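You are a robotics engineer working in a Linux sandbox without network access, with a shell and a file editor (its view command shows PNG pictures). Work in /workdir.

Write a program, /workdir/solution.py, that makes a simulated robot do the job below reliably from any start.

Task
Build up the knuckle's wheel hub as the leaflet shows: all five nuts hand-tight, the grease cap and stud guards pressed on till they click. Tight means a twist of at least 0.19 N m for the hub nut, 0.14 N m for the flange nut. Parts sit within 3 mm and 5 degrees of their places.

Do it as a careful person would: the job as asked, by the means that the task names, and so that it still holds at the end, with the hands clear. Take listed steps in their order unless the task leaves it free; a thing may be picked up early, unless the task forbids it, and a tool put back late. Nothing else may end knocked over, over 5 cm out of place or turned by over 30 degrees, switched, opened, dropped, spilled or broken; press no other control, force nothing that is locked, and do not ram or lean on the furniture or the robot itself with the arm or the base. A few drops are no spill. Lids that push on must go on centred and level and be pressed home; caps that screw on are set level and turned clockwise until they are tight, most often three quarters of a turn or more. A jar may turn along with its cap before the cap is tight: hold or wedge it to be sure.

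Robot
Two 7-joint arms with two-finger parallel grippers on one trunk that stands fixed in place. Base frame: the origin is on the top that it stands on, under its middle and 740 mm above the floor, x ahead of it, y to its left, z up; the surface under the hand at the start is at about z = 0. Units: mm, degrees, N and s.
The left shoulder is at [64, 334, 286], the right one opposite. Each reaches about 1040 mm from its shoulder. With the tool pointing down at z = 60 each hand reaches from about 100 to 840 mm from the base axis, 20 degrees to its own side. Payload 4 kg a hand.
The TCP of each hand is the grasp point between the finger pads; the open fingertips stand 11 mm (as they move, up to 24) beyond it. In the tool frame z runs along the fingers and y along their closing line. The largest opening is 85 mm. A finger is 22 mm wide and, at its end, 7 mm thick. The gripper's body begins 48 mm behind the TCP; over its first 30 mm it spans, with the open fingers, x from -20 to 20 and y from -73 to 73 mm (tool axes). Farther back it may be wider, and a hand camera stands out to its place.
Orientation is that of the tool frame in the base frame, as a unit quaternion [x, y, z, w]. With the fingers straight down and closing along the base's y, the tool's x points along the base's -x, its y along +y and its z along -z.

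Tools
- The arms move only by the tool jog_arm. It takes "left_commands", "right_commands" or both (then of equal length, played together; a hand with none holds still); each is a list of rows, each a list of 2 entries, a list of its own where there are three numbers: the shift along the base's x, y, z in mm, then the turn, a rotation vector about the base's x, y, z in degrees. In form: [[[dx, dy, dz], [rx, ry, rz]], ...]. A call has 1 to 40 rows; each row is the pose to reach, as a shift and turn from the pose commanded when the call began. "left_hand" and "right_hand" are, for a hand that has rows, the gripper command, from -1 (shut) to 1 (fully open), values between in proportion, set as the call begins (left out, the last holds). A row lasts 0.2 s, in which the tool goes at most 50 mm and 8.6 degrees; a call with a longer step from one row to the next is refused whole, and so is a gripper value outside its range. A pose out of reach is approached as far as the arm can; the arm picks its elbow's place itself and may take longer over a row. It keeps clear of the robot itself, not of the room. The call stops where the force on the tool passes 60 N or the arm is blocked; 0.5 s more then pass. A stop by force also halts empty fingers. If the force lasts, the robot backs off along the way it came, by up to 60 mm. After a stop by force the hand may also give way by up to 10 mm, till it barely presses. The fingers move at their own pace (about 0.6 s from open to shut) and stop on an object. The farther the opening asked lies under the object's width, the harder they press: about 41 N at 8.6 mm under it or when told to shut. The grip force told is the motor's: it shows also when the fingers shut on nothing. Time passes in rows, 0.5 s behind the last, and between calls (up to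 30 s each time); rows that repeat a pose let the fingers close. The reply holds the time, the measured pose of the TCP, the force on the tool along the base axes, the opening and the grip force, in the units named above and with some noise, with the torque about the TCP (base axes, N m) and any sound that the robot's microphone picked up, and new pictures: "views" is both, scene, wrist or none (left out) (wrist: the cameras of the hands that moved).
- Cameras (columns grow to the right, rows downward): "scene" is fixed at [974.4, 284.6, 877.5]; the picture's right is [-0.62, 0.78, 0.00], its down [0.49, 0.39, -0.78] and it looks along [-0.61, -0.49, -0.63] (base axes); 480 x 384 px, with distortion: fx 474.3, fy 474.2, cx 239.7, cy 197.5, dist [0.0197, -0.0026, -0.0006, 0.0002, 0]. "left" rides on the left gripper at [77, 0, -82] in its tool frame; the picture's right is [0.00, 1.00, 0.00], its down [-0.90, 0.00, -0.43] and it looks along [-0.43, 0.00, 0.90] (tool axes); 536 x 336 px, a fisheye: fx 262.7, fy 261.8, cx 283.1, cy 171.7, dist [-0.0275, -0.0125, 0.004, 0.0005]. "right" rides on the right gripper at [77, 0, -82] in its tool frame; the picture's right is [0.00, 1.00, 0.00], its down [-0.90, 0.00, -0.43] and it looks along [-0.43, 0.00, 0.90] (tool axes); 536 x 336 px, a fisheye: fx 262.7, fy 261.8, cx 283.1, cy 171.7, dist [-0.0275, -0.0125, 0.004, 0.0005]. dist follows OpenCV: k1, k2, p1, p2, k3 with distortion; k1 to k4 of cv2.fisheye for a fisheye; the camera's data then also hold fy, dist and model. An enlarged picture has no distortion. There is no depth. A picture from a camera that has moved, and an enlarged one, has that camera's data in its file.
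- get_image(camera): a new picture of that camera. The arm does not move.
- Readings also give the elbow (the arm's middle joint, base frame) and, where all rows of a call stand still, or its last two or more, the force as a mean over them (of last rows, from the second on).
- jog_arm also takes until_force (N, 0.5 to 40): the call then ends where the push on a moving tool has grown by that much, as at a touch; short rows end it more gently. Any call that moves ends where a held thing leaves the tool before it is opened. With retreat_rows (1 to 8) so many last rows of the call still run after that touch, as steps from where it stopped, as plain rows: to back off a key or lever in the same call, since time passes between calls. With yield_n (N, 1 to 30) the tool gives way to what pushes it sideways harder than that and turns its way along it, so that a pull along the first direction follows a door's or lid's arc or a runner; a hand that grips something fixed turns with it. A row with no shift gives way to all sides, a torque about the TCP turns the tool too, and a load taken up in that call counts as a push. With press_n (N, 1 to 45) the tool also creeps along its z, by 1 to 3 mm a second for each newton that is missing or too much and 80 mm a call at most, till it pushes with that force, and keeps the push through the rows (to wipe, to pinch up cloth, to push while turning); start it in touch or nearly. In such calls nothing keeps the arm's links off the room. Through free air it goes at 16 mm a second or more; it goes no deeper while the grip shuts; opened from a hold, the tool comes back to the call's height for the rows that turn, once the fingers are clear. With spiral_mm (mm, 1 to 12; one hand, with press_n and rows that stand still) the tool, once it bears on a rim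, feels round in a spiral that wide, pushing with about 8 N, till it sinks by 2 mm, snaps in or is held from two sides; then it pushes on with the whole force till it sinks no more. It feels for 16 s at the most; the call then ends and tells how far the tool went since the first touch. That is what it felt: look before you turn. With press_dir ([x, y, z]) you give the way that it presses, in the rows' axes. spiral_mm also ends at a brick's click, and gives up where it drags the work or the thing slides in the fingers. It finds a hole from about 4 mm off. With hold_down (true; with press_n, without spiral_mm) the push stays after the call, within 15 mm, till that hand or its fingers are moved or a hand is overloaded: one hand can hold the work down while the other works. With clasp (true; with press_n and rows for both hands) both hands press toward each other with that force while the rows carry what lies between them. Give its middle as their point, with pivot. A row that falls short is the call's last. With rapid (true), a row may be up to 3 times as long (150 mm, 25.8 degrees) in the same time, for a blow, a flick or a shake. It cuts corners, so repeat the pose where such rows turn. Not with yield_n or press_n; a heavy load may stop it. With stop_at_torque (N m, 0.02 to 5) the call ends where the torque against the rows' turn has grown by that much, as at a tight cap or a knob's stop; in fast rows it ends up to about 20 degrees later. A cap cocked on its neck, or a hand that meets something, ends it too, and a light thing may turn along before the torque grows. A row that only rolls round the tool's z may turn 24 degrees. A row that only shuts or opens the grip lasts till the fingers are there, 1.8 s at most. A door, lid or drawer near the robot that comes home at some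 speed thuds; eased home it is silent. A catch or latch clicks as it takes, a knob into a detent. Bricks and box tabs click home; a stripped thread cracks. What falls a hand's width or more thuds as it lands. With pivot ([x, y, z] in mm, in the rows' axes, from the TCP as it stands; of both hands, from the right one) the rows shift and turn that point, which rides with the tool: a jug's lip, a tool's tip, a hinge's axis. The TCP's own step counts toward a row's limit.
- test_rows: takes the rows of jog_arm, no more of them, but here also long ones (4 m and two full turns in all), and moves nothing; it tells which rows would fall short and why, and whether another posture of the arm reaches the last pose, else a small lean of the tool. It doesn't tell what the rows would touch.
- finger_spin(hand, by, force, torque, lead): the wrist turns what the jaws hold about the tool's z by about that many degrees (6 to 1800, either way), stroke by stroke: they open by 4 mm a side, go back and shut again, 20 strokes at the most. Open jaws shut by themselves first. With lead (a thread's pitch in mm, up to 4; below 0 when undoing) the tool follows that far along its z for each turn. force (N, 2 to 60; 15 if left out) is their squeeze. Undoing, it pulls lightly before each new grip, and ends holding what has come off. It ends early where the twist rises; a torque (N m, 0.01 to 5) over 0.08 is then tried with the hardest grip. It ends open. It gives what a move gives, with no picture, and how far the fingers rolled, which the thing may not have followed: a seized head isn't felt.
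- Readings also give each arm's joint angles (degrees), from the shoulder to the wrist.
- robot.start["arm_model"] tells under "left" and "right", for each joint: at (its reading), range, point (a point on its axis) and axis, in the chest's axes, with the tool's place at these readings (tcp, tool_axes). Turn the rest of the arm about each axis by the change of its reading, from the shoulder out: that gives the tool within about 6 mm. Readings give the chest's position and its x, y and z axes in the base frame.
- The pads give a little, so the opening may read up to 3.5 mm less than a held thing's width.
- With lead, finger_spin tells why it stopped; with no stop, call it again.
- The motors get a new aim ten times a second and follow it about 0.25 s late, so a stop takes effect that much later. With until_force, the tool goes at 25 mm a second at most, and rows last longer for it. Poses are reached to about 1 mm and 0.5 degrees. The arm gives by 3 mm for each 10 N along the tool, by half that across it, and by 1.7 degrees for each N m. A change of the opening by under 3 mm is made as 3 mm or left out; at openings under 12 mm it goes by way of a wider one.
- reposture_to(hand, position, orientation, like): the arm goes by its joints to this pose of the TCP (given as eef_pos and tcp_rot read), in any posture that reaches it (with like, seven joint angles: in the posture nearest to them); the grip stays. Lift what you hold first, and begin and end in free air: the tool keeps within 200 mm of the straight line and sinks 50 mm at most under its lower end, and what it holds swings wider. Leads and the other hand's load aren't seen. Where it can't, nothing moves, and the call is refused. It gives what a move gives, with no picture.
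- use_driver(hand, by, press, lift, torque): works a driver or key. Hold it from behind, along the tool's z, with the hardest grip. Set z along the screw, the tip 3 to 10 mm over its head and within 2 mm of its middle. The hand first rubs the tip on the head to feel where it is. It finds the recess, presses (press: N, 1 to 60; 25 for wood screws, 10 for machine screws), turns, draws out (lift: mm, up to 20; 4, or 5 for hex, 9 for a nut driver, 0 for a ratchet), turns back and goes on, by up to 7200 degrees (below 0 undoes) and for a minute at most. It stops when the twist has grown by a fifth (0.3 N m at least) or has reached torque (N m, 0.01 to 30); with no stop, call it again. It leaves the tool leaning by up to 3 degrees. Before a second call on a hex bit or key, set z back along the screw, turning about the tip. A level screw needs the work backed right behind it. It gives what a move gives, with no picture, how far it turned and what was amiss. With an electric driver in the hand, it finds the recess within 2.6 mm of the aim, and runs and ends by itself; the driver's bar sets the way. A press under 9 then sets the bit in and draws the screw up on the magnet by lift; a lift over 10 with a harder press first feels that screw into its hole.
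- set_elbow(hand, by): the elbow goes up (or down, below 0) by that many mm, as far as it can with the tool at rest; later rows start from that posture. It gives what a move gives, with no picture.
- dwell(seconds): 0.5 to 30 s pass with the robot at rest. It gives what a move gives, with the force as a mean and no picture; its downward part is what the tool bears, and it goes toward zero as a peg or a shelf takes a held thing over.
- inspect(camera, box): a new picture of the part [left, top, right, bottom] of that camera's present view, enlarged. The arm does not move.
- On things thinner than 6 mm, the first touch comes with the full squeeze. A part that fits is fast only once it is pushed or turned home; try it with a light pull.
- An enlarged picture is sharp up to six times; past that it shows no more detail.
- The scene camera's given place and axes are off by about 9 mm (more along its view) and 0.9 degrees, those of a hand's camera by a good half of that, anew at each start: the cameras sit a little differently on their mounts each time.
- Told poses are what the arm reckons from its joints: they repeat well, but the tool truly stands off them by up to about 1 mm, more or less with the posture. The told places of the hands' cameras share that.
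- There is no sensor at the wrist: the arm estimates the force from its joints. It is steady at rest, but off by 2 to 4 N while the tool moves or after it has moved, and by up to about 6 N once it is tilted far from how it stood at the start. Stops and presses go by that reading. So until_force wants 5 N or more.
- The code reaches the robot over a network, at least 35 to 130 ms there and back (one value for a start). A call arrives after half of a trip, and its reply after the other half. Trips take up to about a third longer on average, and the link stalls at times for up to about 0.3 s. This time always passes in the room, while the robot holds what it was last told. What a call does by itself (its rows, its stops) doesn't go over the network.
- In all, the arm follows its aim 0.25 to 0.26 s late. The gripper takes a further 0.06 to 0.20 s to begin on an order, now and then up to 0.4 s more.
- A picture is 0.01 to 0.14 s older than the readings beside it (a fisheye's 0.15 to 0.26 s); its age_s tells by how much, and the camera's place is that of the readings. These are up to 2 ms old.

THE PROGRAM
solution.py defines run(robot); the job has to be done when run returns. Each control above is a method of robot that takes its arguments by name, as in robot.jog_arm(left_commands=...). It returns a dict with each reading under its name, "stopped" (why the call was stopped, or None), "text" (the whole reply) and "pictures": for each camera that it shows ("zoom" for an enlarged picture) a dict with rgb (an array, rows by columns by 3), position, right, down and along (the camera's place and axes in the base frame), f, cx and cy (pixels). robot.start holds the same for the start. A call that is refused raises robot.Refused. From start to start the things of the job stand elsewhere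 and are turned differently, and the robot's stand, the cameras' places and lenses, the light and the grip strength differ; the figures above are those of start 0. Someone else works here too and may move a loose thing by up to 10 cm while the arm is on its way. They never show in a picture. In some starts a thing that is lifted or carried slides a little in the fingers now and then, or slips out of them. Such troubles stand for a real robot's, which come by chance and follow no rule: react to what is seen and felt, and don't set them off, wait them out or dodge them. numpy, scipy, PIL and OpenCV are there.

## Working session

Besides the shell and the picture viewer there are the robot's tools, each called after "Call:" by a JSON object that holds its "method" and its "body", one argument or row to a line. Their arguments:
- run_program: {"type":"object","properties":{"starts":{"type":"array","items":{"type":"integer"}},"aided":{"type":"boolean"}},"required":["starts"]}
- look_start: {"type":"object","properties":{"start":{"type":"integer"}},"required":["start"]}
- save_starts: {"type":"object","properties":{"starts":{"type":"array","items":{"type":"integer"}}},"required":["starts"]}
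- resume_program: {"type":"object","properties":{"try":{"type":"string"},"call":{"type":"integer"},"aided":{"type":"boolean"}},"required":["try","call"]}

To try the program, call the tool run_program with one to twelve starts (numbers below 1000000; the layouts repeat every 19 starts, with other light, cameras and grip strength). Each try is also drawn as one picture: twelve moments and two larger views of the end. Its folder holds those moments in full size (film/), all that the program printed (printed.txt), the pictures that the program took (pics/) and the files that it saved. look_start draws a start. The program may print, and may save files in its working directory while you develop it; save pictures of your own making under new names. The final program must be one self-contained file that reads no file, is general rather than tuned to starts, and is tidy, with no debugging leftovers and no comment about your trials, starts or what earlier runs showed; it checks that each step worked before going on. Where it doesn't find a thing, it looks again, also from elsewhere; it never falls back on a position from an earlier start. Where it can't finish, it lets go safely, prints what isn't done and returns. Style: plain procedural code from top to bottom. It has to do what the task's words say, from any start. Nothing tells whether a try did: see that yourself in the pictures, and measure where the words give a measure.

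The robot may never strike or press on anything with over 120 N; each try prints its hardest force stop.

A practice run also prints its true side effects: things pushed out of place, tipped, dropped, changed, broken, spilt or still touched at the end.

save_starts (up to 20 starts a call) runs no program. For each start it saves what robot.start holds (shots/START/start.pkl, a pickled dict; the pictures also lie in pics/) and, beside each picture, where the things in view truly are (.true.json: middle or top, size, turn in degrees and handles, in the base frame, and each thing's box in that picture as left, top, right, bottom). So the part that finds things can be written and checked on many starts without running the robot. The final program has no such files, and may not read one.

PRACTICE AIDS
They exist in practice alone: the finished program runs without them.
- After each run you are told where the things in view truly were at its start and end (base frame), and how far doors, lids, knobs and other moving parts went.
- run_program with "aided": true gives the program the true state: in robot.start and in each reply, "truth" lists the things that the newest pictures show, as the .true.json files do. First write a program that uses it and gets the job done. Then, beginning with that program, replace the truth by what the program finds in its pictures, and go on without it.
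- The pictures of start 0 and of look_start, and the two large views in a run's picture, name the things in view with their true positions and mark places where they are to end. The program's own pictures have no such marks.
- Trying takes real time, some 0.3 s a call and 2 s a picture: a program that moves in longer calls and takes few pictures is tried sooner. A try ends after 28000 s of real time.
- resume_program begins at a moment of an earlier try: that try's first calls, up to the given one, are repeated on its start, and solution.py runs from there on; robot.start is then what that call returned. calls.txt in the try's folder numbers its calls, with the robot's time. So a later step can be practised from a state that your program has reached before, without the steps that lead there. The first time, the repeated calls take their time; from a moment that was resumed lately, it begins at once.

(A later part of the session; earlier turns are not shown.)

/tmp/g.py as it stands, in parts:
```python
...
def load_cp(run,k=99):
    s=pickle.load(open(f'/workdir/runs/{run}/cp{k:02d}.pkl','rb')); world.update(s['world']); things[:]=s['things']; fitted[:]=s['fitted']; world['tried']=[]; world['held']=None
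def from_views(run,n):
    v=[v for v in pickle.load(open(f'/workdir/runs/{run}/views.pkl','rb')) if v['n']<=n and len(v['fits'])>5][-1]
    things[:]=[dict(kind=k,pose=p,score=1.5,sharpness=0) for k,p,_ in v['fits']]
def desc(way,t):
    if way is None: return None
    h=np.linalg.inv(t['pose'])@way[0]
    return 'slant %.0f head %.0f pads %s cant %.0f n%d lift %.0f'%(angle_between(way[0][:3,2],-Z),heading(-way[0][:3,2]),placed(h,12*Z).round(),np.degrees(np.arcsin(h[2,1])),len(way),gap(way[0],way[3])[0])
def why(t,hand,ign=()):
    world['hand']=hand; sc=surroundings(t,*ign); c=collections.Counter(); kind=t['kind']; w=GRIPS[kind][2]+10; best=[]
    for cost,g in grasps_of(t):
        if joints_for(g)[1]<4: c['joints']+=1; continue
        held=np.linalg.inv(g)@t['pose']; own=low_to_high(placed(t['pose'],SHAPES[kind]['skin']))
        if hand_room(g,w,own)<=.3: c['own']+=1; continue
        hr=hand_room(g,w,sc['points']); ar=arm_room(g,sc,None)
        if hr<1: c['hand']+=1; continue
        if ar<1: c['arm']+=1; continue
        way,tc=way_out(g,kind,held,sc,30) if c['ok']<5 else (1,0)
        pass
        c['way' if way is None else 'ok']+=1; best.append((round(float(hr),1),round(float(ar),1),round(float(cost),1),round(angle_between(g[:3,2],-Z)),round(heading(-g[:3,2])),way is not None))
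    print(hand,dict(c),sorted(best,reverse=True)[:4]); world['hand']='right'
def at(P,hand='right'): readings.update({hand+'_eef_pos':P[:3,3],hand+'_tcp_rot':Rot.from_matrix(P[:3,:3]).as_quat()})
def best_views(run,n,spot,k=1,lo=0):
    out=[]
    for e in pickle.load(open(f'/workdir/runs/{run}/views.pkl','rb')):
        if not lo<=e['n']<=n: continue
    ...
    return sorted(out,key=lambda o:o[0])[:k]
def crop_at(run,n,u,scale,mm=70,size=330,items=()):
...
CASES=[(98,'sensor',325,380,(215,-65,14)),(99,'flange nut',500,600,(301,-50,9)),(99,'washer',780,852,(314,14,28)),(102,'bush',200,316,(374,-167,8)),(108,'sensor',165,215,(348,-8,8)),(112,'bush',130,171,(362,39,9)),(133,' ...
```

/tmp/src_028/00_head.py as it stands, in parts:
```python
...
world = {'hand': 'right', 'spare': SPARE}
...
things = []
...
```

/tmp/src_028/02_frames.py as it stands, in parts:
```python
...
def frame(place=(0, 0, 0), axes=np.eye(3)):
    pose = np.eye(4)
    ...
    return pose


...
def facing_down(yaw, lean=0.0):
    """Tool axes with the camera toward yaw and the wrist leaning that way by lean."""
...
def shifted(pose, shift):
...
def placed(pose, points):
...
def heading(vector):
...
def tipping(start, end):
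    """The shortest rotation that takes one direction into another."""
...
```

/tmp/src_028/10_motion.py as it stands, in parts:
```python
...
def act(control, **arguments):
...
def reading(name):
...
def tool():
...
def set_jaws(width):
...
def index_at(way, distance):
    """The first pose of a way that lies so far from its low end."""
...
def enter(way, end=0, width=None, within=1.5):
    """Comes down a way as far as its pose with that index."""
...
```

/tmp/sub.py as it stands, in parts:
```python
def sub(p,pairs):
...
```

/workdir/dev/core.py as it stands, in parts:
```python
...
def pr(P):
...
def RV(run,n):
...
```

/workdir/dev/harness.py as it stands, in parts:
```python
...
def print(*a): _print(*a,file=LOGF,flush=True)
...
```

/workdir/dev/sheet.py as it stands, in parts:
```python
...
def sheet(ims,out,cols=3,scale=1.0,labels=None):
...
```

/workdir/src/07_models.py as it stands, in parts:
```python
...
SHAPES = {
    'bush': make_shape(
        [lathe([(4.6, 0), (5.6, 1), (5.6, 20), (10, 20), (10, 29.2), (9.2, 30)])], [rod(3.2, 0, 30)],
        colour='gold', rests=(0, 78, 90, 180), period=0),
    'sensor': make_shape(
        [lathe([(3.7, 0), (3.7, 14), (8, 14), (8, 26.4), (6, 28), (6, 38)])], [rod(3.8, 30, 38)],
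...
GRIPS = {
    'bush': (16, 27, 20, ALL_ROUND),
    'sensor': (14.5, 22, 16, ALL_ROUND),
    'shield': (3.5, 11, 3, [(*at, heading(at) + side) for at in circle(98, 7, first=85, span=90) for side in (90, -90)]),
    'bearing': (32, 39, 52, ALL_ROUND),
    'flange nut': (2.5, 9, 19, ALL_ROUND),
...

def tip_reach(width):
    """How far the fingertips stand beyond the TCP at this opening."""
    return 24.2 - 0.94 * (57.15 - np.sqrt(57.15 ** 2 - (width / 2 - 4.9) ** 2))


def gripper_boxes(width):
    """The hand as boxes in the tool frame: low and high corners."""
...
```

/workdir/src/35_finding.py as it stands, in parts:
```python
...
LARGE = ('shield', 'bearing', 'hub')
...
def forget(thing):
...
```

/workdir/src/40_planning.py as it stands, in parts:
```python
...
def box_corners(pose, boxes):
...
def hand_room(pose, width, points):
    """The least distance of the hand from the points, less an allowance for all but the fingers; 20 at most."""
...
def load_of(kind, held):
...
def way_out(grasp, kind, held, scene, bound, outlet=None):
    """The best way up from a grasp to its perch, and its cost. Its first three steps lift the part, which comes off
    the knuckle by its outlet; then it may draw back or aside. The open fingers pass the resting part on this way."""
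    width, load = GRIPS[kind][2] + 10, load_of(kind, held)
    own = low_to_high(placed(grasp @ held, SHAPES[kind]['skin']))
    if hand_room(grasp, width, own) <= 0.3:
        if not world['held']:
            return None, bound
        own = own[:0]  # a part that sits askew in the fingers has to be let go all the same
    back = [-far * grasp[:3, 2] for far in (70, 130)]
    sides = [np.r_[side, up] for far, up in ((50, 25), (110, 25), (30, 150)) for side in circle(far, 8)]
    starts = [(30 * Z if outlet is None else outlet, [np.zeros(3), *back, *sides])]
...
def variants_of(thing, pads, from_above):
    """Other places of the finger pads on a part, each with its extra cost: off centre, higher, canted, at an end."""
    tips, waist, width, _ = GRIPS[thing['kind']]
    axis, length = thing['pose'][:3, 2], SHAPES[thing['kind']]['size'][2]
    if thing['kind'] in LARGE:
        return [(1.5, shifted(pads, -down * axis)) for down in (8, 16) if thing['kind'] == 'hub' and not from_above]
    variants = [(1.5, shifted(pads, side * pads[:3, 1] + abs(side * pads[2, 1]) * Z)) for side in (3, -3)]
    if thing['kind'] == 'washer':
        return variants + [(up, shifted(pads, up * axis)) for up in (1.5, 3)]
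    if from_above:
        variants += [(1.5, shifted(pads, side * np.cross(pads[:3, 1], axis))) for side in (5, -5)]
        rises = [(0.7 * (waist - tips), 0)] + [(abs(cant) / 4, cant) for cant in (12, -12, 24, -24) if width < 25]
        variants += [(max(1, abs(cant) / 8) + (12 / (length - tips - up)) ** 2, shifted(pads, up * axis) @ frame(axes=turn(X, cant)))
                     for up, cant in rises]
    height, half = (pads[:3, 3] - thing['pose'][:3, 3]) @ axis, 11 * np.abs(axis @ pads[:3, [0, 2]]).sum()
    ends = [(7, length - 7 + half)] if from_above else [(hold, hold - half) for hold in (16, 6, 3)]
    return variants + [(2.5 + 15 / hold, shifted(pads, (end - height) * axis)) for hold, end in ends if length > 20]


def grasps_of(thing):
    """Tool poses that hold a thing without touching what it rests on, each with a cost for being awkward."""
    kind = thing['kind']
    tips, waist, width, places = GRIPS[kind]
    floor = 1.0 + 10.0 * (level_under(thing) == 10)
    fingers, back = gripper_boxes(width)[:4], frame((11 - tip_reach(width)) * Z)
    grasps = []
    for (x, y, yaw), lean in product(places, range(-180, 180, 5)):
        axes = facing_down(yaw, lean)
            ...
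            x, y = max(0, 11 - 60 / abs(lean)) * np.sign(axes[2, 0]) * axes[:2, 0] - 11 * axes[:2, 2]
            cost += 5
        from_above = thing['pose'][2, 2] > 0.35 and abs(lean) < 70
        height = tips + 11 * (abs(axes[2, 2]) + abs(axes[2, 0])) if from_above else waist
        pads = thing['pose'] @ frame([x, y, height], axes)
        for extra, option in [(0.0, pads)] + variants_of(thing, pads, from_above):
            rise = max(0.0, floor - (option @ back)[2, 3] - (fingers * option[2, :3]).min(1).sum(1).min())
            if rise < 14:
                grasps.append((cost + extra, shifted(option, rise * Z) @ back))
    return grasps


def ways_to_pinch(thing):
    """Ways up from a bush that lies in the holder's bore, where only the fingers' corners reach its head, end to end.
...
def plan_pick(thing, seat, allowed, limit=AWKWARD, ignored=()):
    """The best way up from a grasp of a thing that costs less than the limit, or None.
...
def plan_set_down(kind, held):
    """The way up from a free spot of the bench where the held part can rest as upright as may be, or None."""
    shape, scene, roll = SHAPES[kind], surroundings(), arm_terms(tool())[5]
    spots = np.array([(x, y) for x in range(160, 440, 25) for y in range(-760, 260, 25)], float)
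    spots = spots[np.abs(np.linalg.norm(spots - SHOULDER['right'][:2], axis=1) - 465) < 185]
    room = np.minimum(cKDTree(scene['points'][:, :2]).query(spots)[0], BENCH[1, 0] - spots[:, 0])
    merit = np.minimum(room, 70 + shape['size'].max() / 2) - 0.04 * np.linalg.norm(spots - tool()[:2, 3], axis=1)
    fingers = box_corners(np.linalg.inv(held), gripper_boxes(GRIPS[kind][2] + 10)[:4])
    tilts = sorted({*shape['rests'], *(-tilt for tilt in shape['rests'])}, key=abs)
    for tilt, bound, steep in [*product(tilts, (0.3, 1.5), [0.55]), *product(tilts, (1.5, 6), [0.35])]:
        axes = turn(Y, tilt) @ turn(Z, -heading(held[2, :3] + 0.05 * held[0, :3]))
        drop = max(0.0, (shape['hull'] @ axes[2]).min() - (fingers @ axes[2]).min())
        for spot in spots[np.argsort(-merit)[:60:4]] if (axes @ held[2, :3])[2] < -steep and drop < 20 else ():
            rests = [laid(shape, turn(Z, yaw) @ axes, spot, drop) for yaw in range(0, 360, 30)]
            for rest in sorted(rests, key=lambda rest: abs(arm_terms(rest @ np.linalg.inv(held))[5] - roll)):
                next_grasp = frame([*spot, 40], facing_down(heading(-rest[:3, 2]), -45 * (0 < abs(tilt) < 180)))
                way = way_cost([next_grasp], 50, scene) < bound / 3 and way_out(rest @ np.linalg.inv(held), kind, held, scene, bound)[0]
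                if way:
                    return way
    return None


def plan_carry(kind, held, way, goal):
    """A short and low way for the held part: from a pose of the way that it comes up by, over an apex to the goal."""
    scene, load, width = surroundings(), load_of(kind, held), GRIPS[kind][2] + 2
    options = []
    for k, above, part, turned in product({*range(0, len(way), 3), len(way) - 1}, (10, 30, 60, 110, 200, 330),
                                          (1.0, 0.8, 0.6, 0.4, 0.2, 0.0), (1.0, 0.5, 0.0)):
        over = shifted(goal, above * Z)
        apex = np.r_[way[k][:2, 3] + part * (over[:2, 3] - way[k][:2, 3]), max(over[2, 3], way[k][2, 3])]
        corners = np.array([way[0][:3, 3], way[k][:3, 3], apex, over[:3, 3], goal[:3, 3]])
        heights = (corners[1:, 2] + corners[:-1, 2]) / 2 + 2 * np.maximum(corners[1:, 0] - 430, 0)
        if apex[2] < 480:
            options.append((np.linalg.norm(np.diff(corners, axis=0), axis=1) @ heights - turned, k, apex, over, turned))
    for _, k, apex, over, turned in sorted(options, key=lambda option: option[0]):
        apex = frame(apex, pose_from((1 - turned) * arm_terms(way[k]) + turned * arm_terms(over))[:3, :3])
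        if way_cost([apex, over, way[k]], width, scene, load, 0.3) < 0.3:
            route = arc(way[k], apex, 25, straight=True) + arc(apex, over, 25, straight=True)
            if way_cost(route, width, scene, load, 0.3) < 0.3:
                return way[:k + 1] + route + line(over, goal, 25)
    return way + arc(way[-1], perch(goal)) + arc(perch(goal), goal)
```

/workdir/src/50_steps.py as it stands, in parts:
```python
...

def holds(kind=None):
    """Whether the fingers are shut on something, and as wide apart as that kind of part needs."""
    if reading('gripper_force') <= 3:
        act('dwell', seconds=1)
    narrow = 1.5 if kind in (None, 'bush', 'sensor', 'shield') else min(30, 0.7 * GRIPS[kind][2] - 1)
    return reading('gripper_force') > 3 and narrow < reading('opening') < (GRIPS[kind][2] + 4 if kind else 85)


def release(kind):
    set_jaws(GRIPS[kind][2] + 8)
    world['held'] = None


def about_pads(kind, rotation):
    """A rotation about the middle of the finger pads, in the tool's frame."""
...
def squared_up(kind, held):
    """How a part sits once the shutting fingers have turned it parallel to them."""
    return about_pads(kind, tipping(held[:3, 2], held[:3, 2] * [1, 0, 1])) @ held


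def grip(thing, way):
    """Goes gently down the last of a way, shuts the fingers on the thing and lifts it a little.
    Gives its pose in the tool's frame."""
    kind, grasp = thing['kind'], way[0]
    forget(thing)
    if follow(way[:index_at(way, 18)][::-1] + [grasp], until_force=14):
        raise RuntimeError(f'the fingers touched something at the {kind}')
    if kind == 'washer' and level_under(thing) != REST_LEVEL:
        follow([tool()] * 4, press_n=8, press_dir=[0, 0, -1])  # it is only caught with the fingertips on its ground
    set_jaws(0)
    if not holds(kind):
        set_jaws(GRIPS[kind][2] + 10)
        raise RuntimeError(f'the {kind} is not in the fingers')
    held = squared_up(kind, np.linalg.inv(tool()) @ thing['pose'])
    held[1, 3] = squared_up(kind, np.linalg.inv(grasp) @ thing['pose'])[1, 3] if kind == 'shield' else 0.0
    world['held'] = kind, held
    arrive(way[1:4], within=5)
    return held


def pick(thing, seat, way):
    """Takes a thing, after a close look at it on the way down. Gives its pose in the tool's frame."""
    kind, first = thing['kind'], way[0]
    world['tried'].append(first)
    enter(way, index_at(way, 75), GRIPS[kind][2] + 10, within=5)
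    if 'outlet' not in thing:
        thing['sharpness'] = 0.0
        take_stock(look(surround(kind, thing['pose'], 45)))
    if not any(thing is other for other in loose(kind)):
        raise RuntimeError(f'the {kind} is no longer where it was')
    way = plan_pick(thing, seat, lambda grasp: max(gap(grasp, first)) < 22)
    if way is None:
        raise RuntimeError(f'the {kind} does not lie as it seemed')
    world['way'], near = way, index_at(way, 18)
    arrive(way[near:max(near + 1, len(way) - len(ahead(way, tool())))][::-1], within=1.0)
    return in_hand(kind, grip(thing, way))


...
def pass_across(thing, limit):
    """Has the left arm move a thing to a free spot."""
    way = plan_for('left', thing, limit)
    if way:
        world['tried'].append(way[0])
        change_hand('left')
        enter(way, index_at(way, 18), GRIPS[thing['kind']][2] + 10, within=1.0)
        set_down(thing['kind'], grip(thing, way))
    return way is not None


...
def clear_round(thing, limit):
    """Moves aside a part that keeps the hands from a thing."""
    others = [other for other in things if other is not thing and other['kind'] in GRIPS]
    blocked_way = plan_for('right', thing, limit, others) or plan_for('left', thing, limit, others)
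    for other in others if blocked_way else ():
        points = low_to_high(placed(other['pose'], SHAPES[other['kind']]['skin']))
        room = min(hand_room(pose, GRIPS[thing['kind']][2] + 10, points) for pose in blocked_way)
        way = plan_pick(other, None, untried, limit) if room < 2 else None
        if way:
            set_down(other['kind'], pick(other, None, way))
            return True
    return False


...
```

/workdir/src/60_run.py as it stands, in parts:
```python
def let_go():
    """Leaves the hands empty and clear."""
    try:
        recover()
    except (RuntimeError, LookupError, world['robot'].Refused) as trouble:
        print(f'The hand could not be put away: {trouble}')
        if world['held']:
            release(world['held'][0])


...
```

View /tmp/s.png

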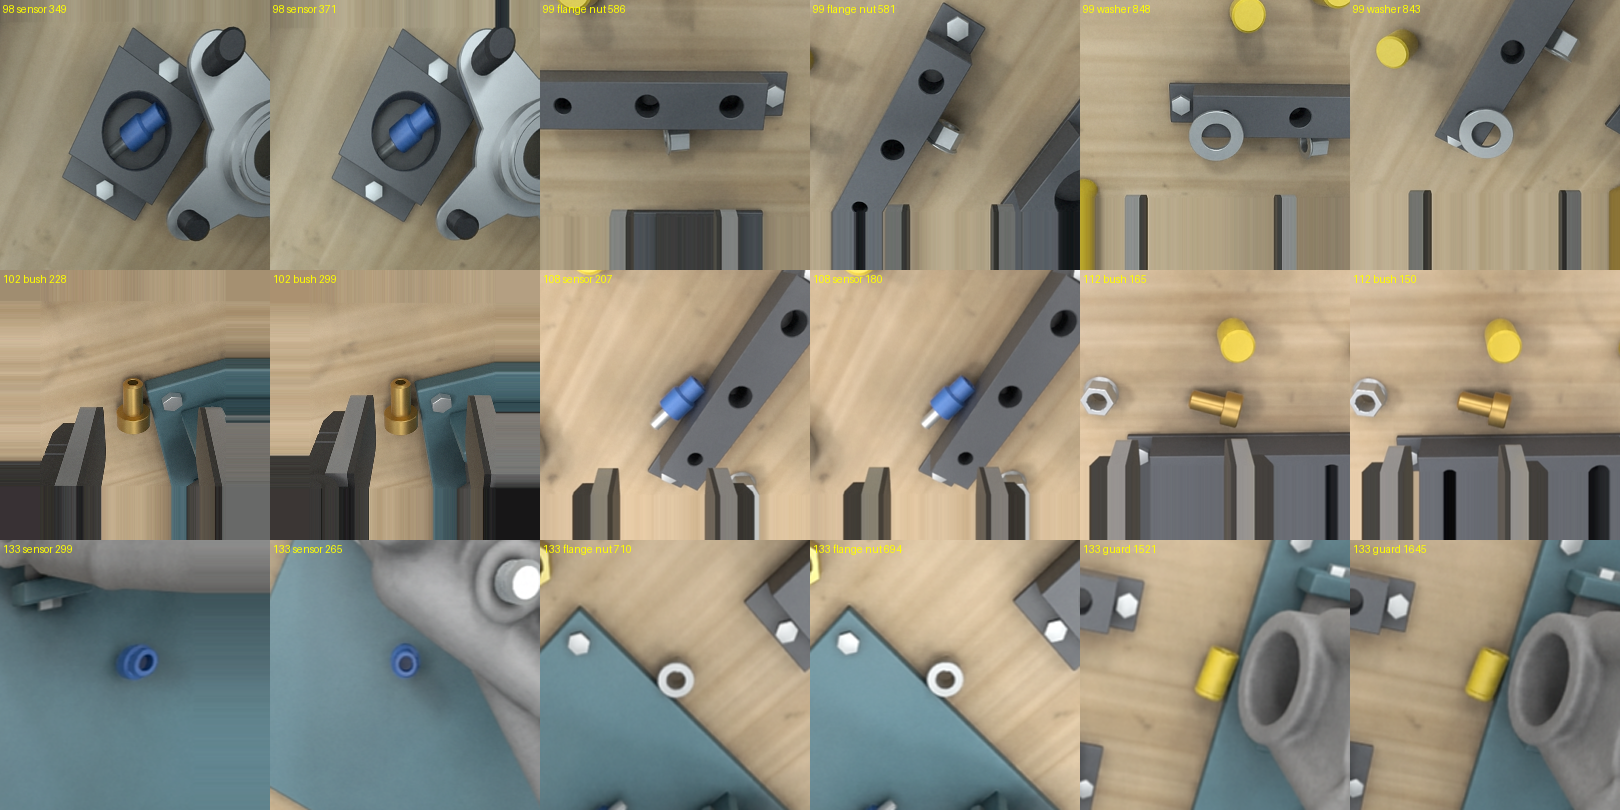

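```bash
cd /workdir; f=runs/032_start133/trace.txt; n=$(grep -n "=== step 2" $f | cut -d: -f1); sed -n "$n,497p" $f | grep -vE "repost|set_el" | grep -E "NEW|GONE|PICK|Going|L[0-9]+ \{|TRUTH sp|INHAND" | cut -c1-170 | head -50; grep -E "NEW sensor" $f | head -3
```

```text
331 jog_ar L23 {'left_hand': -0.39} t698 [ 227.1 -251.8   75.9] F [1.9 1.4 4.9] op 25.8 0 q3 23 
332 jog_ar L3 {'until_force': 14} t700 [ 227.9 -251.7   56.2] F [-0.4  1.3  3.3] op 25.8 0 q3 25 
333 jog_ar L1 {'left_hand': -1.0} t701 [ 227.8 -251.5   56. ] F [-0.4  1.3  3.3] op 0.0 34 q3 25 
334 jog_ar L1 {'left_hand': -0.39} t702 [ 227.9 -251.5   56. ] F [-0.4  1.3  3.2] op 25.8 0 q3 25 
Going on after trouble with the sensor: the sensor is not in the fingers
   TRUTH speed sensor [225.0, -262.0, 18.0] 178.0 90 [7.0, 29.0]
   NEW sensor [ 226.  -244.3   17.4] tilt 90 s 1.69
   TRUTH speed sensor [225.0, -262.0, 18.0] 178.0 90 [7.0, 29.0]
   TRUTH speed sensor [225.0, -262.0, 18.0] 178.0 90 [7.0, 29.0]
Going on after trouble with the sensor: there is no way to grasp the sensor
   TRUTH speed sensor [225.0, -262.0, 18.0] 178.0 90 [7.0, 29.0]
   TRUTH speed sensor [225.0, -262.0, 18.0] 178.0 90 [7.0, 29.0]
   NEW sensor [ 226.2 -247.1   15.8] tilt 88 s 1.64
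   TRUTH speed sensor [225.0, -262.0, 18.0] 178.0 90 [7.0, 29.0]
   TRUTH speed sensor [225.0, -262.0, 18.0] 178.0 90 [7.0, 29.0]
   NEW sensor [ 232.5 -256.6   10. ] tilt 0 s 1.88
   NEW sensor [ 226.  -244.3   17.4] tilt 90 s 1.69
   NEW sensor [ 226.2 -247.1   15.8] tilt 88 s 1.64
```

```bash
cd /workdir; f=runs/032_start102/trace.txt; n=$(grep -n "=== step 1 " $f | cut -d: -f1); sed -n "$n,437p" $f | grep -E "NEW|GONE|PICK|Going|until_f|_hand': -1|INHAND" | cut -c1-170 | head -50
```

```text
   PICK bush [ 393.6 -170.     5.1] yaw 163.1 axis [-55.   10.6] tilt 78 slant 42 askew 120
122 jog_ar 3 {'until_force': 14} t213 [ 410.8 -173.7   27. ] F [-0.7  0.  -1.6] op 28.5 0 q3 -4 
123 jog_ar 1 {'right_hand': -1.0} t214 [ 410.7 -173.7   27. ] F [-0.7 -0.1 -1.5] op 0.0 30 q3 -4 
Going on after trouble with the bush: the bush is not in the fingers
   NEW bush [ 392.2 -171.     6. ] tilt 77 s 1.77
   PICK bush [ 392.6 -169.7    4.9] yaw 163.5 axis [-55.1   9.6] tilt 77 slant 38 askew 115
144 jog_ar 3 {'until_force': 14} t260 [ 411.5 -172.5   26.1] F [-0.3 -0.8 -0.2] op 30.1 0 q3 -4 
145 jog_ar 1 {'right_hand': -1.0} t261 [ 411.5 -172.5   26.2] F [-0.2 -0.9 -0.1] op 0.0 34 q3 -4 
Going on after trouble with the bush: the bush is not in the fingers
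   NEW bush [ 364.4 -170.6    6.9] tilt 82 s 1.40
   GONE bush [ 364.4 -170.6    6.9]
   NEW bush [ 394.3 -165.3    9.1] tilt 88 s 1.39
   GONE bush [ 394.3 -165.3    9.1]
   NEW bush [ 393.3 -168.2    5.7] tilt 79 s 1.67
   PICK bush [ 392.6 -169.4    5.2] yaw 164.2 axis [-55.1   9.5] tilt 77 slant 43 askew 120
180 jog_ar 3 {'until_force': 14} t341 [ 410.2 -170.8   26.9] F [-1.9 -1.8 -0.9] op 30.1 0 q3 -6 
181 jog_ar 1 {'right_hand': -1.0} t342 [ 410.3 -170.8   27.3] F [-1.9 -1.8 -1.1] op 0.0 34 q3 -6 
Going on after trouble with the bush: the bush is not in the fingers
   GONE flange nut [ 373.6 -154.3   -0.3]
   NEW flange nut [ 384.1 -152.4   -0.3] tilt 0 s 1.76
   NEW bush [ 393.  -172.4    5.4] tilt 78 s 1.74
Going on after trouble with the bush: there is no way to grasp the bush
   NEW bush [ 392.1 -169.6    5.2] tilt 76 s 1.70
   PICK flange nut [ 384.1 -152.4   -0.3] yaw -11.3 axis [0. 0.] tilt 0 slant 40 askew 40
215 jog_ar 3 {'until_force': 14} t442 [ 390.6 -137.3   26.5] F [ 0.9  0.6 -0.1] op 30.1 0 q3 7 
216 jog_ar 1 {'right_hand': -1.0} t443 [ 390.6 -137.2   26.6] F [ 0.9  0.9 -0.1] op 17.3 42 q3 7 
   INHAND flange nut shift [-4.4 -0.2  6.6] turn [0.  4.  0.3] rel [ 63.1 141.8  30.1] yaw -14.4 axis [-2.  -3.6] q 0.59
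222 jog_ar 8 {'until_force': 8} t455 [319.6 123.9  33.5] F [-1.   0.1 -0.5] op 17.3 42 q3 -40 
   PICK bush [ 391.5 -170.6    5.9] yaw 162.5 axis [-54.6  12.5] tilt 78 slant 22 askew 95
Going on after trouble with the bush: the bush does not lie as it seemed
   PICK bush [ 389.5 -169.7    4.7] yaw 162.2 axis [-54.1  13. ] tilt 76 slant 59 askew 135
238 jog_ar 3 {'until_force': 14} t507 [ 409.9 -173.5   26.1] F [ 0.3 -0.9 -0.2] op 30.1 0 q3 -6 
239 jog_ar 1 {'right_hand': -1.0} t508 [ 409.9 -173.5   26.1] F [ 0.4 -0.9 -0.2] op 0.0 34 q3 -6 
Going on after trouble with the bush: the bush is not in the fingers
   NEW bush [ 391.6 -170.3    4.9] tilt 78 s 1.76
   PICK bush [ 392.5 -170.     5.4] yaw 162.6 axis [-54.7  12. ] tilt 78 slant 42 askew 120
259 jog_ar 3 {'until_force': 14} t566 [ 408.8 -173.    26.7] F [-0.7 -1.3  0.2] op 30.1 0 q3 -7 
260 jog_ar 1 {'right_hand': -1.0} t567 [ 408.8 -173.    26.8] F [-0.6 -1.3  0.1] op 0.0 34 q3 -7 
Going on after trouble with the bush: the bush is not in the fingers
   NEW bush [ 391.2 -171.7    5.3] tilt 79 s 1.77
   PICK bush [ 387.5 -167.5    5.1] yaw 163.1 axis [-55.3   8.8] tilt 78 slant 57 askew 135
280 jog_ar 3 {'until_force': 14} t626 [ 409.2 -171.4   26.1] F [-0.4 -0.8 -2.2] op 30.1 0 q3 -5 
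281 jog_ar 1 {'right_hand': -1.0} t627 [ 409.1 -171.4   26.1] F [-0.2 -0.8 -1.7] op 0.0 33 q3 -5 
Going on after trouble with the bush: the bush is not in the fingers
   NEW bush [ 389.6 -169.6    5.3] tilt 78 s 1.75
   PICK bush [ 390.4 -169.8    5.3] yaw 163.8 axis [-55.1   9.5] tilt 77 slant 18 askew 90
301 jog_ar 3 {'until_force': 14} t675 [ 398.2 -166.3   30. ] F [ 1.  -2.1  0.2] op 30.1 0 q3 15 
302 jog_ar 1 {'right_hand': -1.0} t676 [ 399.1 -165.5   32.1] F [ 1.3 -0.9  4.7] op 0.0 32 q3 15 
Going on after trouble with the bush: the bush is not in the fingers
   NEW bush [ 389.7 -170.4    5.3] tilt 79 s 1.76
```

```bash
cd /workdir; export OMP_NUM_THREADS=1 OPENBLAS_NUM_THREADS=1; cp -r src /tmp/src_032; cat > /tmp/e.py <<'E'
exec(open('/tmp/sub.py').read())
sub('src/07_models.py',[('''def tip_reach(width):''','''def span(kind, held):
    """How far apart the fingers are on a part, which is held across its axis or else by its two ends."""
    return SHAPES[kind]['size'][2] if abs(held[1, 2]) > 0.7 else GRIPS[kind][2]


def tip_reach(width):''')])
sub('src/40_planning.py',[
("width, load = GRIPS[kind][2] + 10, load_of(kind, held)","width, load = span(kind, held) + 10, load_of(kind, held)"),
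("""    if from_above:
        variants += [(1.5, shifted(pads, side * np.cross(pads[:3, 1], axis))) for side in (5, -5)]
""","""    if abs(axis[2]) > 0.35:
        variants += [(1.5, shifted(pads, side * np.cross(pads[:3, 1], axis))) for side in (5, -5)]
    if from_above:
"""),
("return variants + [(2.5 + 15 / hold,","return variants + [(2.5 + 30 / hold,"),
('''def grasps_of(thing):''','''def endwise_grasps(thing):
    """Tool poses that hold a lying part by its two ends, for when it has rolled against something."""
    shape, axis = SHAPES[thing['kind']], thing['pose'][:3, 2]
    for yaw, lean, side, depth in product((90, -90), range(-65, 66, 5), (0, 4, -4, 7, -7), (7, 4)):
        pads = frame(placed(thing['pose'], shape['middle']), facing_down(heading(axis) + yaw, lean))
        yield 3 + abs(lean) / 25 + abs(side) / 7 + 4 / depth, pads @ frame([side, 0, depth - tip_reach(shape['size'][2])])


def grasps_of(thing):'''),
("""                grasps.append((cost + extra, shifted(option, rise * Z) @ back))
    return grasps""","""                grasps.append((cost + extra, shifted(option, rise * Z) @ back))
    if abs(thing['pose'][2, 2]) < 0.35 and kind not in LARGE:
        fingers = gripper_boxes(SHAPES[kind]['size'][2])[:4]
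        grasps += [(cost, grasp) for cost, grasp in endwise_grasps(thing) if box_corners(grasp, fingers)[:, 2].min() > floor]
    return grasps"""),
("gripper_boxes(GRIPS[kind][2] + 10)[:4])","gripper_boxes(span(kind, held) + 10)[:4])"),
("load_of(kind, held), GRIPS[kind][2] + 2","load_of(kind, held), span(kind, held) + 2"),
])
sub('src/50_steps.py',[
('''def holds(kind=None):
    """Whether the fingers are shut on something, and as wide apart as that kind of part needs."""
    if reading('gripper_force') <= 3:
        act('dwell', seconds=1)
    narrow = 1.5 if kind in (None, 'bush', 'sensor', 'shield') else min(30, 0.7 * GRIPS[kind][2] - 1)
    return reading('gripper_force') > 3 and narrow < reading('opening') < (GRIPS[kind][2] + 4 if kind else 85)


def release(kind):
    set_jaws(GRIPS[kind][2] + 8)
    world['held'] = None
''','''def holds(kind=None, held=None):
    """Whether the fingers are shut on something, and as wide apart as such a part needs."""
    if reading('gripper_force') <= 3:
        act('dwell', seconds=1)
    narrow = 1.5 if kind in (None, 'bush', 'sensor', 'shield') else min(30, 0.7 * span(kind, held) - 1)
    return reading('gripper_force') > 3 and narrow < reading('opening') < (span(kind, held) + 4 if kind else 85)


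def release():
    set_jaws(span(*world['held']) + 8)
    world['held'] = None


def opening_for(thing, way):
    return span(thing['kind'], np.linalg.inv(way[0]) @ thing['pose']) + 10
'''),
('''    """How a part sits once the shutting fingers have turned it parallel to them."""
    return about_pads(kind, tipping(held[:3, 2], held[:3, 2] * [1, 0, 1])) @ held
''','''    """How a part sits once the shutting fingers have turned it square to them and pushed it to their middle."""
    axis = held[:3, 2]
    held = about_pads(kind, tipping(axis, axis * (Y if abs(axis[1]) > 0.7 else X + Z))) @ held
    return shifted(held, -placed(held, SHAPES[kind]['middle'])[1] * Y * (kind != 'shield'))
'''),
('''    set_jaws(0)
    if not holds(kind):
        set_jaws(GRIPS[kind][2] + 10)
        raise RuntimeError(f'the {kind} is not in the fingers')
    held = squared_up(kind, np.linalg.inv(tool()) @ thing['pose'])
    held[1, 3] = squared_up(kind, np.linalg.inv(grasp) @ thing['pose'])[1, 3] if kind == 'shield' else 0.0
''','''    set_jaws(0)
    held = squared_up(kind, np.linalg.inv(tool()) @ thing['pose'])
    held[1, 3] = squared_up(kind, np.linalg.inv(grasp) @ thing['pose'])[1, 3]
    if not holds(kind, held):
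        set_jaws(opening_for(thing, way))
        raise RuntimeError(f'the {kind} is not in the fingers')
'''),
("enter(way, index_at(way, 75), GRIPS[kind][2] + 10, within=5)","enter(way, index_at(way, 75), opening_for(thing, way), within=5)"),
("""    if not holds(kind):
        raise RuntimeError(f'the {kind} has slipped out')""","""    if not holds(kind, held):
        raise RuntimeError(f'the {kind} has slipped out')"""),
("    release(kind)\n","    release()\n"),
("enter(way, index_at(way, 18), GRIPS[thing['kind']][2] + 10, within=1.0)","enter(way, index_at(way, 18), opening_for(thing, way), within=1.0)"),
("hand_room(pose, GRIPS[thing['kind']][2] + 10, points)","hand_room(pose, opening_for(thing, blocked_way), points)"),
])
sub('src/60_run.py',[("release(world['held'][0])","release()")])
E
python3 /tmp/e.py; cat > /tmp/a.py <<'E'
exec(open('/tmp/g.py').read())
for s,k,lo,n,spot in CASES:
    run=f'032_start{s}'; load_cp(run,0); from_views(run,n)
    t=min([t for t in things if t['kind']==k],key=lambda t:np.linalg.norm(placed(t['pose'],SHAPES[k]['middle'])-spot))
    print(s,k,t['pose'][:3,3],t['pose'][:3,2])
    for spare in (4,0):
      world['spare']=spare
      for hand in ('right','left'):
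        t0=time.time(); world['hand']=hand; way=plan_pick(t,None,lambda g:True); print('   ',spare,hand,desc(way,t),'%.1fs'%(time.time()-t0))
        if way:
            at(way[3],hand); held=squared_up(k,np.linalg.inv(way[0])@t['pose']); keep=list(things); forget(t); w=plan_set_down(k,held); things[:]=keep
            print('       set down',None if w is None else pr(w[0]@held)); 
      world['hand']='right'
E
python3 /tmp/a.py
```

```text
98 sensor [223.29 -46.15   9.05] [-0.38 -0.91  0.16]
    4 right None 5.7s
    4 left None 5.2s
    0 right None 4.2s
    0 left None 5.3s
99 flange nut [300.2  -45.65  10.33] [ 0.02 -1.   -0.03]
    4 right slant 0 head -180 pads [-5. -4.  6.] cant 88 n22 lift 30 0.8s
       set down [ 356.75  120.63   10.46 -150.     90.  ]
    4 left slant 0 head -180 pads [-5. -4.  6.] cant 88 n22 lift 30 1.0s
       set down [ 360.    121.5    10.46 -180.     90.  ]
    0 right slant 0 head -180 pads [-5. -4.  6.] cant 88 n22 lift 30 0.8s
       set down [ 356.75  120.63   10.46 -150.     90.  ]
    0 left slant 0 head -180 pads [-5. -4.  6.] cant 88 n22 lift 30 1.0s
       set down [ 360.    121.5    10.46 -180.     90.  ]
99 washer [303.53  14.53   5.88] [0.34 0.07 0.94]
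    4 right None 6.5s
    4 left None 7.2s
    0 right None 6.9s
    0 left None 7.3s
102 bush [ 388.37 -170.85    4.16] [-0.95  0.21  0.21]
    4 right slant 50 head 78 pads [-10.  -1.  17.] cant 78 n27 lift 30 2.1s
       set down [ 227.66  227.71    6.37 -141.41   78.  ]
    4 left None 2.7s
    0 right slant 55 head 78 pads [-10.  -2.  17.] cant 78 n28 lift 30 2.1s
       set down [ 227.66  227.71    6.35 -142.88   78.  ]
    0 left None 2.4s
108 sensor [351.58  10.57   6.6 ] [-0.22 -0.98  0.02]
    4 right None 2.7s
    4 left None 3.4s
    0 right None 2.7s
    0 left None 3.5s
112 bush [364.94  53.54   6.88] [-0.18 -0.96  0.19]
    4 right slant 0 head -180 pads [-4.  0. 16.] cant 79 n23 lift 30 0.4s
       set down [377.66 227.71   8.89 -73.2   78.  ]
    4 left slant 0 head -180 pads [-4.  0. 16.] cant 79 n23 lift 30 0.6s
       set down [ 385.    229.67    8.89 -103.2    78.  ]
    0 right slant 0 head -180 pads [-4.  0. 16.] cant 79 n23 lift 30 0.5s
       set down [377.66 227.71   8.89 -73.2   78.  ]
    0 left slant 0 head -180 pads [-4.  0. 16.] cant 79 n23 lift 30 0.7s
       set down [ 385.    229.67    8.89 -103.2    78.  ]
133 sensor [ 226.22 -247.11   15.78] [-0.03 -1.    0.03]
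    4 right None 1.9s
    4 left None 2.4s
    0 right None 1.7s
    0 left None 2.3s
133 flange nut [ 190.49 -164.79   12.59] [-0.  0. -1.]
    4 right slant 40 head 84 pads [-4.  4. -5.] cant -0 n26 lift 30 1.9s
       set down [ 406.75 -540.63   10.5   150.     90.  ]
    4 left None 10.9s
    0 right slant 40 head 84 pads [-4.  4. -5.] cant -0 n26 lift 30 2.5s
       set down [ 388.25 -529.37   10.5   -30.     90.  ]
    0 left slant 20 head -96 pads [-3.  3. -3.] cant 0 n25 lift 30 12.4s
       set down None
133 guard [ 312.64 -167.25    8.98] [-1.    0.09 -0.04]
    4 right None 3.6s
    4 left None 7.8s
    0 right None 5.0s
    0 left None 4.6s
```

```bash
cd /workdir; export OMP_NUM_THREADS=1 OPENBLAS_NUM_THREADS=1; cat > /tmp/e.py <<'E'
exec(open('/tmp/sub.py').read())
sub('src/40_planning.py',[("""    for yaw, lean, side, depth in product((90, -90), range(-65, 66, 5), (0, 4, -4, 7, -7), (7, 4)):
        pads = frame(placed(thing['pose'], shape['middle']), facing_down(heading(axis) + yaw, lean))
        yield 3 + abs(lean) / 25 + abs(side) / 7 + 4 / depth, pads @ frame([side, 0, depth - tip_reach(shape['size'][2])])
""","""    for yaw, askew, lean, side, depth in product((90, -90), (0, 12, -12), range(-64, 65, 8), (0, 4, -4, 7, -7), (7, 4)):
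        pads = frame(placed(thing['pose'], shape['middle']), facing_down(heading(axis) + yaw + askew, lean))
        yield (3 + abs(askew) / 8 + abs(lean) / 25 + abs(side) / 7 + 4 / depth,
               pads @ frame([side, 0, depth - tip_reach(shape['size'][2])]))
""")])
sub('/../tmp/g.py',[("""        held=np.linalg.inv(g)@t['pose']; own""","""        held=np.linalg.inv(g)@t['pose']; w=span(kind,held)+10
        if ends!=(abs(held[1,2])>.7): continue
        own"""),("def why(t,hand,ign=()):","def why(t,hand,ign=(),ends=False):")])
E
python3 /tmp/e.py; cat > /tmp/a.py <<'E'
exec(open('/tmp/g.py').read())
for s,k,lo,n,spot in [CASES[i] for i in (4,6,8)]:
    run=f'032_start{s}'; load_cp(run,0); from_views(run,n)
    t=min([t for t in things if t['kind']==k],key=lambda t:np.linalg.norm(placed(t['pose'],SHAPES[k]['middle'])-spot))
    print(s,k,t['pose'][:3,3],t['pose'][:3,2])
    for spare in (4,0):
      world['spare']=spare
      for hand in ('right','left'):
        why(t,hand,ends=True)
E
python3 /tmp/a.py
```

```text
108 sensor [351.58  10.57   6.6 ] [-0.22 -0.98  0.02]
right {'joints': 534, 'hand': 134, 'own': 10, 'ok': 6} [(5.0, 16.0, 6.5, 0, -180, True), (5.0, 16.0, 6.5, 0, -180, True), (2.1, 8.0, 6.8, 8, 179, True), (2.1, 8.0, 6.8, 8, 179, True)]
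left {'joints': 331, 'hand': 107, 'own': 3, 'ok': 6} [(5.0, 17.5, 6.5, 0, -180, True), (5.0, 17.5, 6.5, 0, -180, True), (2.1, 9.4, 6.8, 8, 179, True), (2.1, 9.4, 6.8, 8, 179, True)]
right {'joints': 534, 'hand': 134, 'own': 10, 'ok': 6} [(5.0, 16.0, 6.5, 0, -180, True), (5.0, 16.0, 6.5, 0, -180, True), (2.1, 8.0, 6.8, 8, 179, True), (2.1, 8.0, 6.8, 8, 179, True)]
left {'joints': 331, 'hand': 107, 'own': 3, 'ok': 6} [(5.0, 17.5, 6.5, 0, -180, True), (5.0, 17.5, 6.5, 0, -180, True), (2.1, 9.4, 6.8, 8, 179, True), (2.1, 9.4, 6.8, 8, 179, True)]
133 sensor [ 226.22 -247.11   15.78] [-0.03 -1.    0.03]
right {'joints': 622, 'hand': 3} []
left {'joints': 558, 'hand': 78} []
right {'joints': 622, 'hand': 3} []
left {'joints': 558, 'hand': 78} []
133 guard [ 312.64 -167.25    8.98] [-1.    0.09 -0.04]
right {'joints': 595, 'hand': 110, 'own': 18} []
left {'joints': 336, 'hand': 194} []
right {'joints': 595, 'hand': 110, 'own': 18} []
left {'joints': 336, 'hand': 194} []
```

```bash
cd /workdir; export OMP_NUM_THREADS=1 OPENBLAS_NUM_THREADS=1; cat > /tmp/e.py <<'E'
exec(open('/tmp/sub.py').read())
sub('src/40_planning.py',[("""    for yaw, askew, lean, side, depth in product((90, -90), (0, 12, -12), range(-64, 65, 8), (0, 4, -4, 7, -7), (7, 4)):""",
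"""    for yaw, askew, lean, side, depth in product((90, -90), (0, 12, -12), range(-64, 65, 8), range(-9, 10, 3), (7, 4, 1)):""")])
E
python3 /tmp/e.py; cat > /tmp/a.py <<'E'
exec(open('/tmp/g.py').read())
for s,k,lo,n,spot in [CASES[i] for i in (6,8)]:
    run=f'032_start{s}'; load_cp(run,0); from_views(run,n)
    t=min([t for t in things if t['kind']==k],key=lambda t:np.linalg.norm(placed(t['pose'],SHAPES[k]['middle'])-spot))
    print(s,k,t['pose'][:3,3],t['pose'][:3,2])
    for spare in (4,0):
      world['spare']=spare
      for hand in ('right','left'):
        why(t,hand,ends=True)
        t0=time.time(); world['hand']=hand; way=plan_pick(t,None,lambda g:True); print('   ',spare,hand,desc(way,t),'%.1fs'%(time.time()-t0))
E
python3 /tmp/a.py
```

```text
133 sensor [ 226.22 -247.11   15.78] [-0.03 -1.    0.03]
right {'joints': 1016, 'hand': 50, 'own': 21} []
    4 right None 4.1s
left {'joints': 604, 'hand': 466, 'own': 28} []
    4 left None 6.3s
right {'joints': 1016, 'hand': 50, 'own': 21} []
    0 right None 2.3s
left {'joints': 604, 'hand': 466, 'own': 28} []
    0 left None 5.4s
133 guard [ 312.64 -167.25    8.98] [-1.    0.09 -0.04]
right {'joints': 903, 'hand': 387, 'ok': 26, 'own': 49} [(3.3, 4.1, 10.2, 48, 85, True), (3.3, 4.1, 9.8, 48, 85, True), (3.3, 4.0, 9.3, 48, 85, True), (2.6, 5.3, 9.5, 40, 85, True)]
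    4 right slant 48 head 85 pads [-9. -6. 12.] cant 88 n30 lift 3 4.9s
left {'joints': 564, 'hand': 606, 'ok': 2} [(1.6, 7.8, 8.9, 16, 85, True), (1.0, 3.5, 10.4, 16, 97, True)]
    4 left slant 16 head 85 pads [ -8. -12.  12.] cant -88 n25 lift 3 7.6s
right {'joints': 903, 'hand': 377, 'ok': 36, 'own': 49} [(4.2, 19.0, 8.9, 16, 85, True), (3.3, 4.1, 10.2, 48, 85, True), (3.3, 4.1, 9.8, 48, 85, True), (3.3, 4.0, 9.3, 48, 85, True)]
    0 right slant 16 head 85 pads [ -8. -12.  12.] cant -88 n25 lift 12 4.7s
left {'joints': 564, 'hand': 605, 'ok': 3} [(4.2, 7.8, 8.9, 16, 85, True), (3.2, 3.5, 10.4, 16, 97, True), (1.2, 8.1, 8.5, 16, 85, True)]
    0 left slant 16 head 85 pads [ -8. -12.  12.] cant -88 n25 lift 12 11.7s
```

```bash
cd /workdir; export OMP_NUM_THREADS=1 OPENBLAS_NUM_THREADS=1; for p in "101 shield" "100 bearing" "105 bearing" "102 sensor" "99 seal" "112 flange" "112 guard" "104 bearing"; do set -- $p; f=runs/032_start$1/trace.txt; n=$(grep -n "DROP $2" $f | tail -1 | cut -d: -f1); echo "== $p"; tail -n +$n $f | grep -E "look|ONSEAT|TRUTH|NEW|PICK|Going" | head -7 | cut -c1-150; done
```

```text
== 101 shield
Going on after trouble with the shield: the held thing left the tool
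442 look
   TRUTH splash shield [279.0, -334.0, 246.0] 79.0 17 [204.0, 287.0]
   ONSEAT shield None q 0.25
446 look
   TRUTH splash shield [279.0, -334.0, 246.0] 79.0 17 [204.0, 287.0]
451 look
== 100 bearing
Going on after trouble with the bearing: the held thing left the tool
354 look
   ONSEAT bearing None q 0.18
360 look
364 look
368 look
373 look
== 105 bearing
Going on after trouble with the bearing: the held thing left the tool
289 look
   ONSEAT bearing None q 0.22
293 look
298 look
302 look
306 look
== 102 sensor
Going on after trouble with the sensor: the held thing left the tool
332 look
   TRUTH speed sensor [247.0, -1.0, 8.0] -136.0 90 [-3.0, 19.0]
   ONSEAT sensor None q 0.18
336 look
   TRUTH speed sensor [247.0, -1.0, 8.0] -136.0 90 [-3.0, 19.0]
   NEW bush [ 388.6 -173.3    5.4] tilt 78 s 1.75
== 99 seal
Going on after trouble with the seal: the held thing left the tool
618 look
   TRUTH grease seal [314.0, -368.0, 235.0] -148.0 180 [231.0, 239.0]
   ONSEAT seal None q 0.35
624 look
   TRUTH grease seal [314.0, -368.0, 235.0] -148.0 180 [231.0, 239.0]
628 look
== 112 flange
Going on after trouble with the flange nut: the held thing left the tool
1085 look
   TRUTH flange nut [350.0, -230.0, 244.0] -144.0 0 [237.0, 250.0]
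   ONSEAT flange nut None q 0.27
1089 look
   TRUTH flange nut [350.0, -230.0, 244.0] -144.0 0 [237.0, 250.0]
1094 look
== 112 guard
Going on after trouble with the guard: the held thing left the tool
1890 look
   TRUTH stud guard [280.0, -270.0, 278.0] 101.0 0 [265.0, 291.0]
   ONSEAT guard None q 0.29
1894 look
   TRUTH stud guard [280.0, -270.0, 278.0] 101.0 0 [265.0, 291.0]
1898 look
== 104 bearing
Going on after trouble with the bearing: the held thing left the tool
437 look
   ONSEAT bearing None q 0.22
441 look
445 look
450 look
455 look
```

```bash
cd /workdir; export OMP_NUM_THREADS=1 OPENBLAS_NUM_THREADS=1; cat > /tmp/a.py <<'E'
exec(open('/tmp/g.py').read())
L=[(101,442),(100,354),(105,289),(99,618),(112,1085),(112,1890)]
ims=[cv2.resize(RV(f'032_start{s}',n)['rgb'],(400,400)) for s,n in L]; lab=[str(l) for l in L]
for s,lo,n,spot in [(102,400,525,(273,-208,242)),(104,437,1275,(406,-368,30))]:
    run=f'032_start{s}'
    for sc,m,u in best_views(run,n,spot,3,lo): ims.append(crop_at(run,m,u,-sc,90,400)); lab.append(f'{s} {m}')
sheet(ims,'/tmp/s.png',4,1,lab)
E
python3 /tmp/a.py;  f=runs/032_start104/trace.txt; n=$(grep -n "DROP bearing" $f | tail -1 | cut -d: -f1); tail -n +$n $f | grep -E "NEW|PICK|Going|INHAND" | head -24 | cut -c1-150
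```

```text
Going on after trouble with the bearing: the held thing left the tool
   NEW bearing [ 406.7 -372.8    0.6] tilt 0 s 1.53
   PICK bearing [ 406.7 -372.8    0.6] yaw 34.0 axis [0. 0.] tilt 0 slant 35 askew 35
Going on after trouble with the bearing: the bearing is no longer where it was
   NEW bearing [ 407.5 -371.9    0.5] tilt 0 s 1.50
   PICK bearing [ 407.5 -371.9    0.5] yaw 34.0 axis [0. 0.] tilt 0 slant 35 askew 35
Going on after trouble with the bearing: the bearing is no longer where it was
   NEW bearing [ 407.4 -370.6   -0.5] tilt 0 s 1.47
   PICK bearing [ 407.4 -370.6   -0.5] yaw 114.2 axis [-0. -0.] tilt 0 slant 35 askew 35
Going on after trouble with the bearing: the bearing is no longer where it was
   NEW bearing [ 406.5 -370.4   -0.3] tilt 0 s 1.47
   PICK bearing [ 406.5 -370.4   -0.3] yaw 114.3 axis [-0.  0.] tilt 0 slant 35 askew 35
Going on after trouble with the bearing: the bearing is no longer where it was
   NEW bearing [ 405.5 -372.3    0.7] tilt 0 s 1.51
   PICK bearing [ 405.5 -372.3    0.7] yaw 33.9 axis [0. 0.] tilt 0 slant 35 askew 35
Going on after trouble with the bearing: the bearing is no longer where it was
   NEW bearing [ 406.2 -372.6    0.6] tilt 0 s 1.50
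   PICK bearing [ 406.2 -372.6    0.6] yaw 34.0 axis [0. 0.] tilt 0 slant 40 askew 40
Going on after trouble with the bearing: the bearing is no longer where it was
   NEW bearing [ 406.2 -371.4    0.6] tilt 0 s 1.48
   PICK bearing [ 406.2 -371.4    0.6] yaw 33.9 axis [-0.  0.] tilt 0 slant 40 askew 40
Going on after trouble with the bearing: the bearing is no longer where it was
   NEW bearing [ 407.1 -371.1    0.5] tilt 0 s 1.46
   PICK bearing [ 407.1 -371.1    0.5] yaw 33.9 axis [-0.  0.] tilt 0 slant 35 askew 35
```

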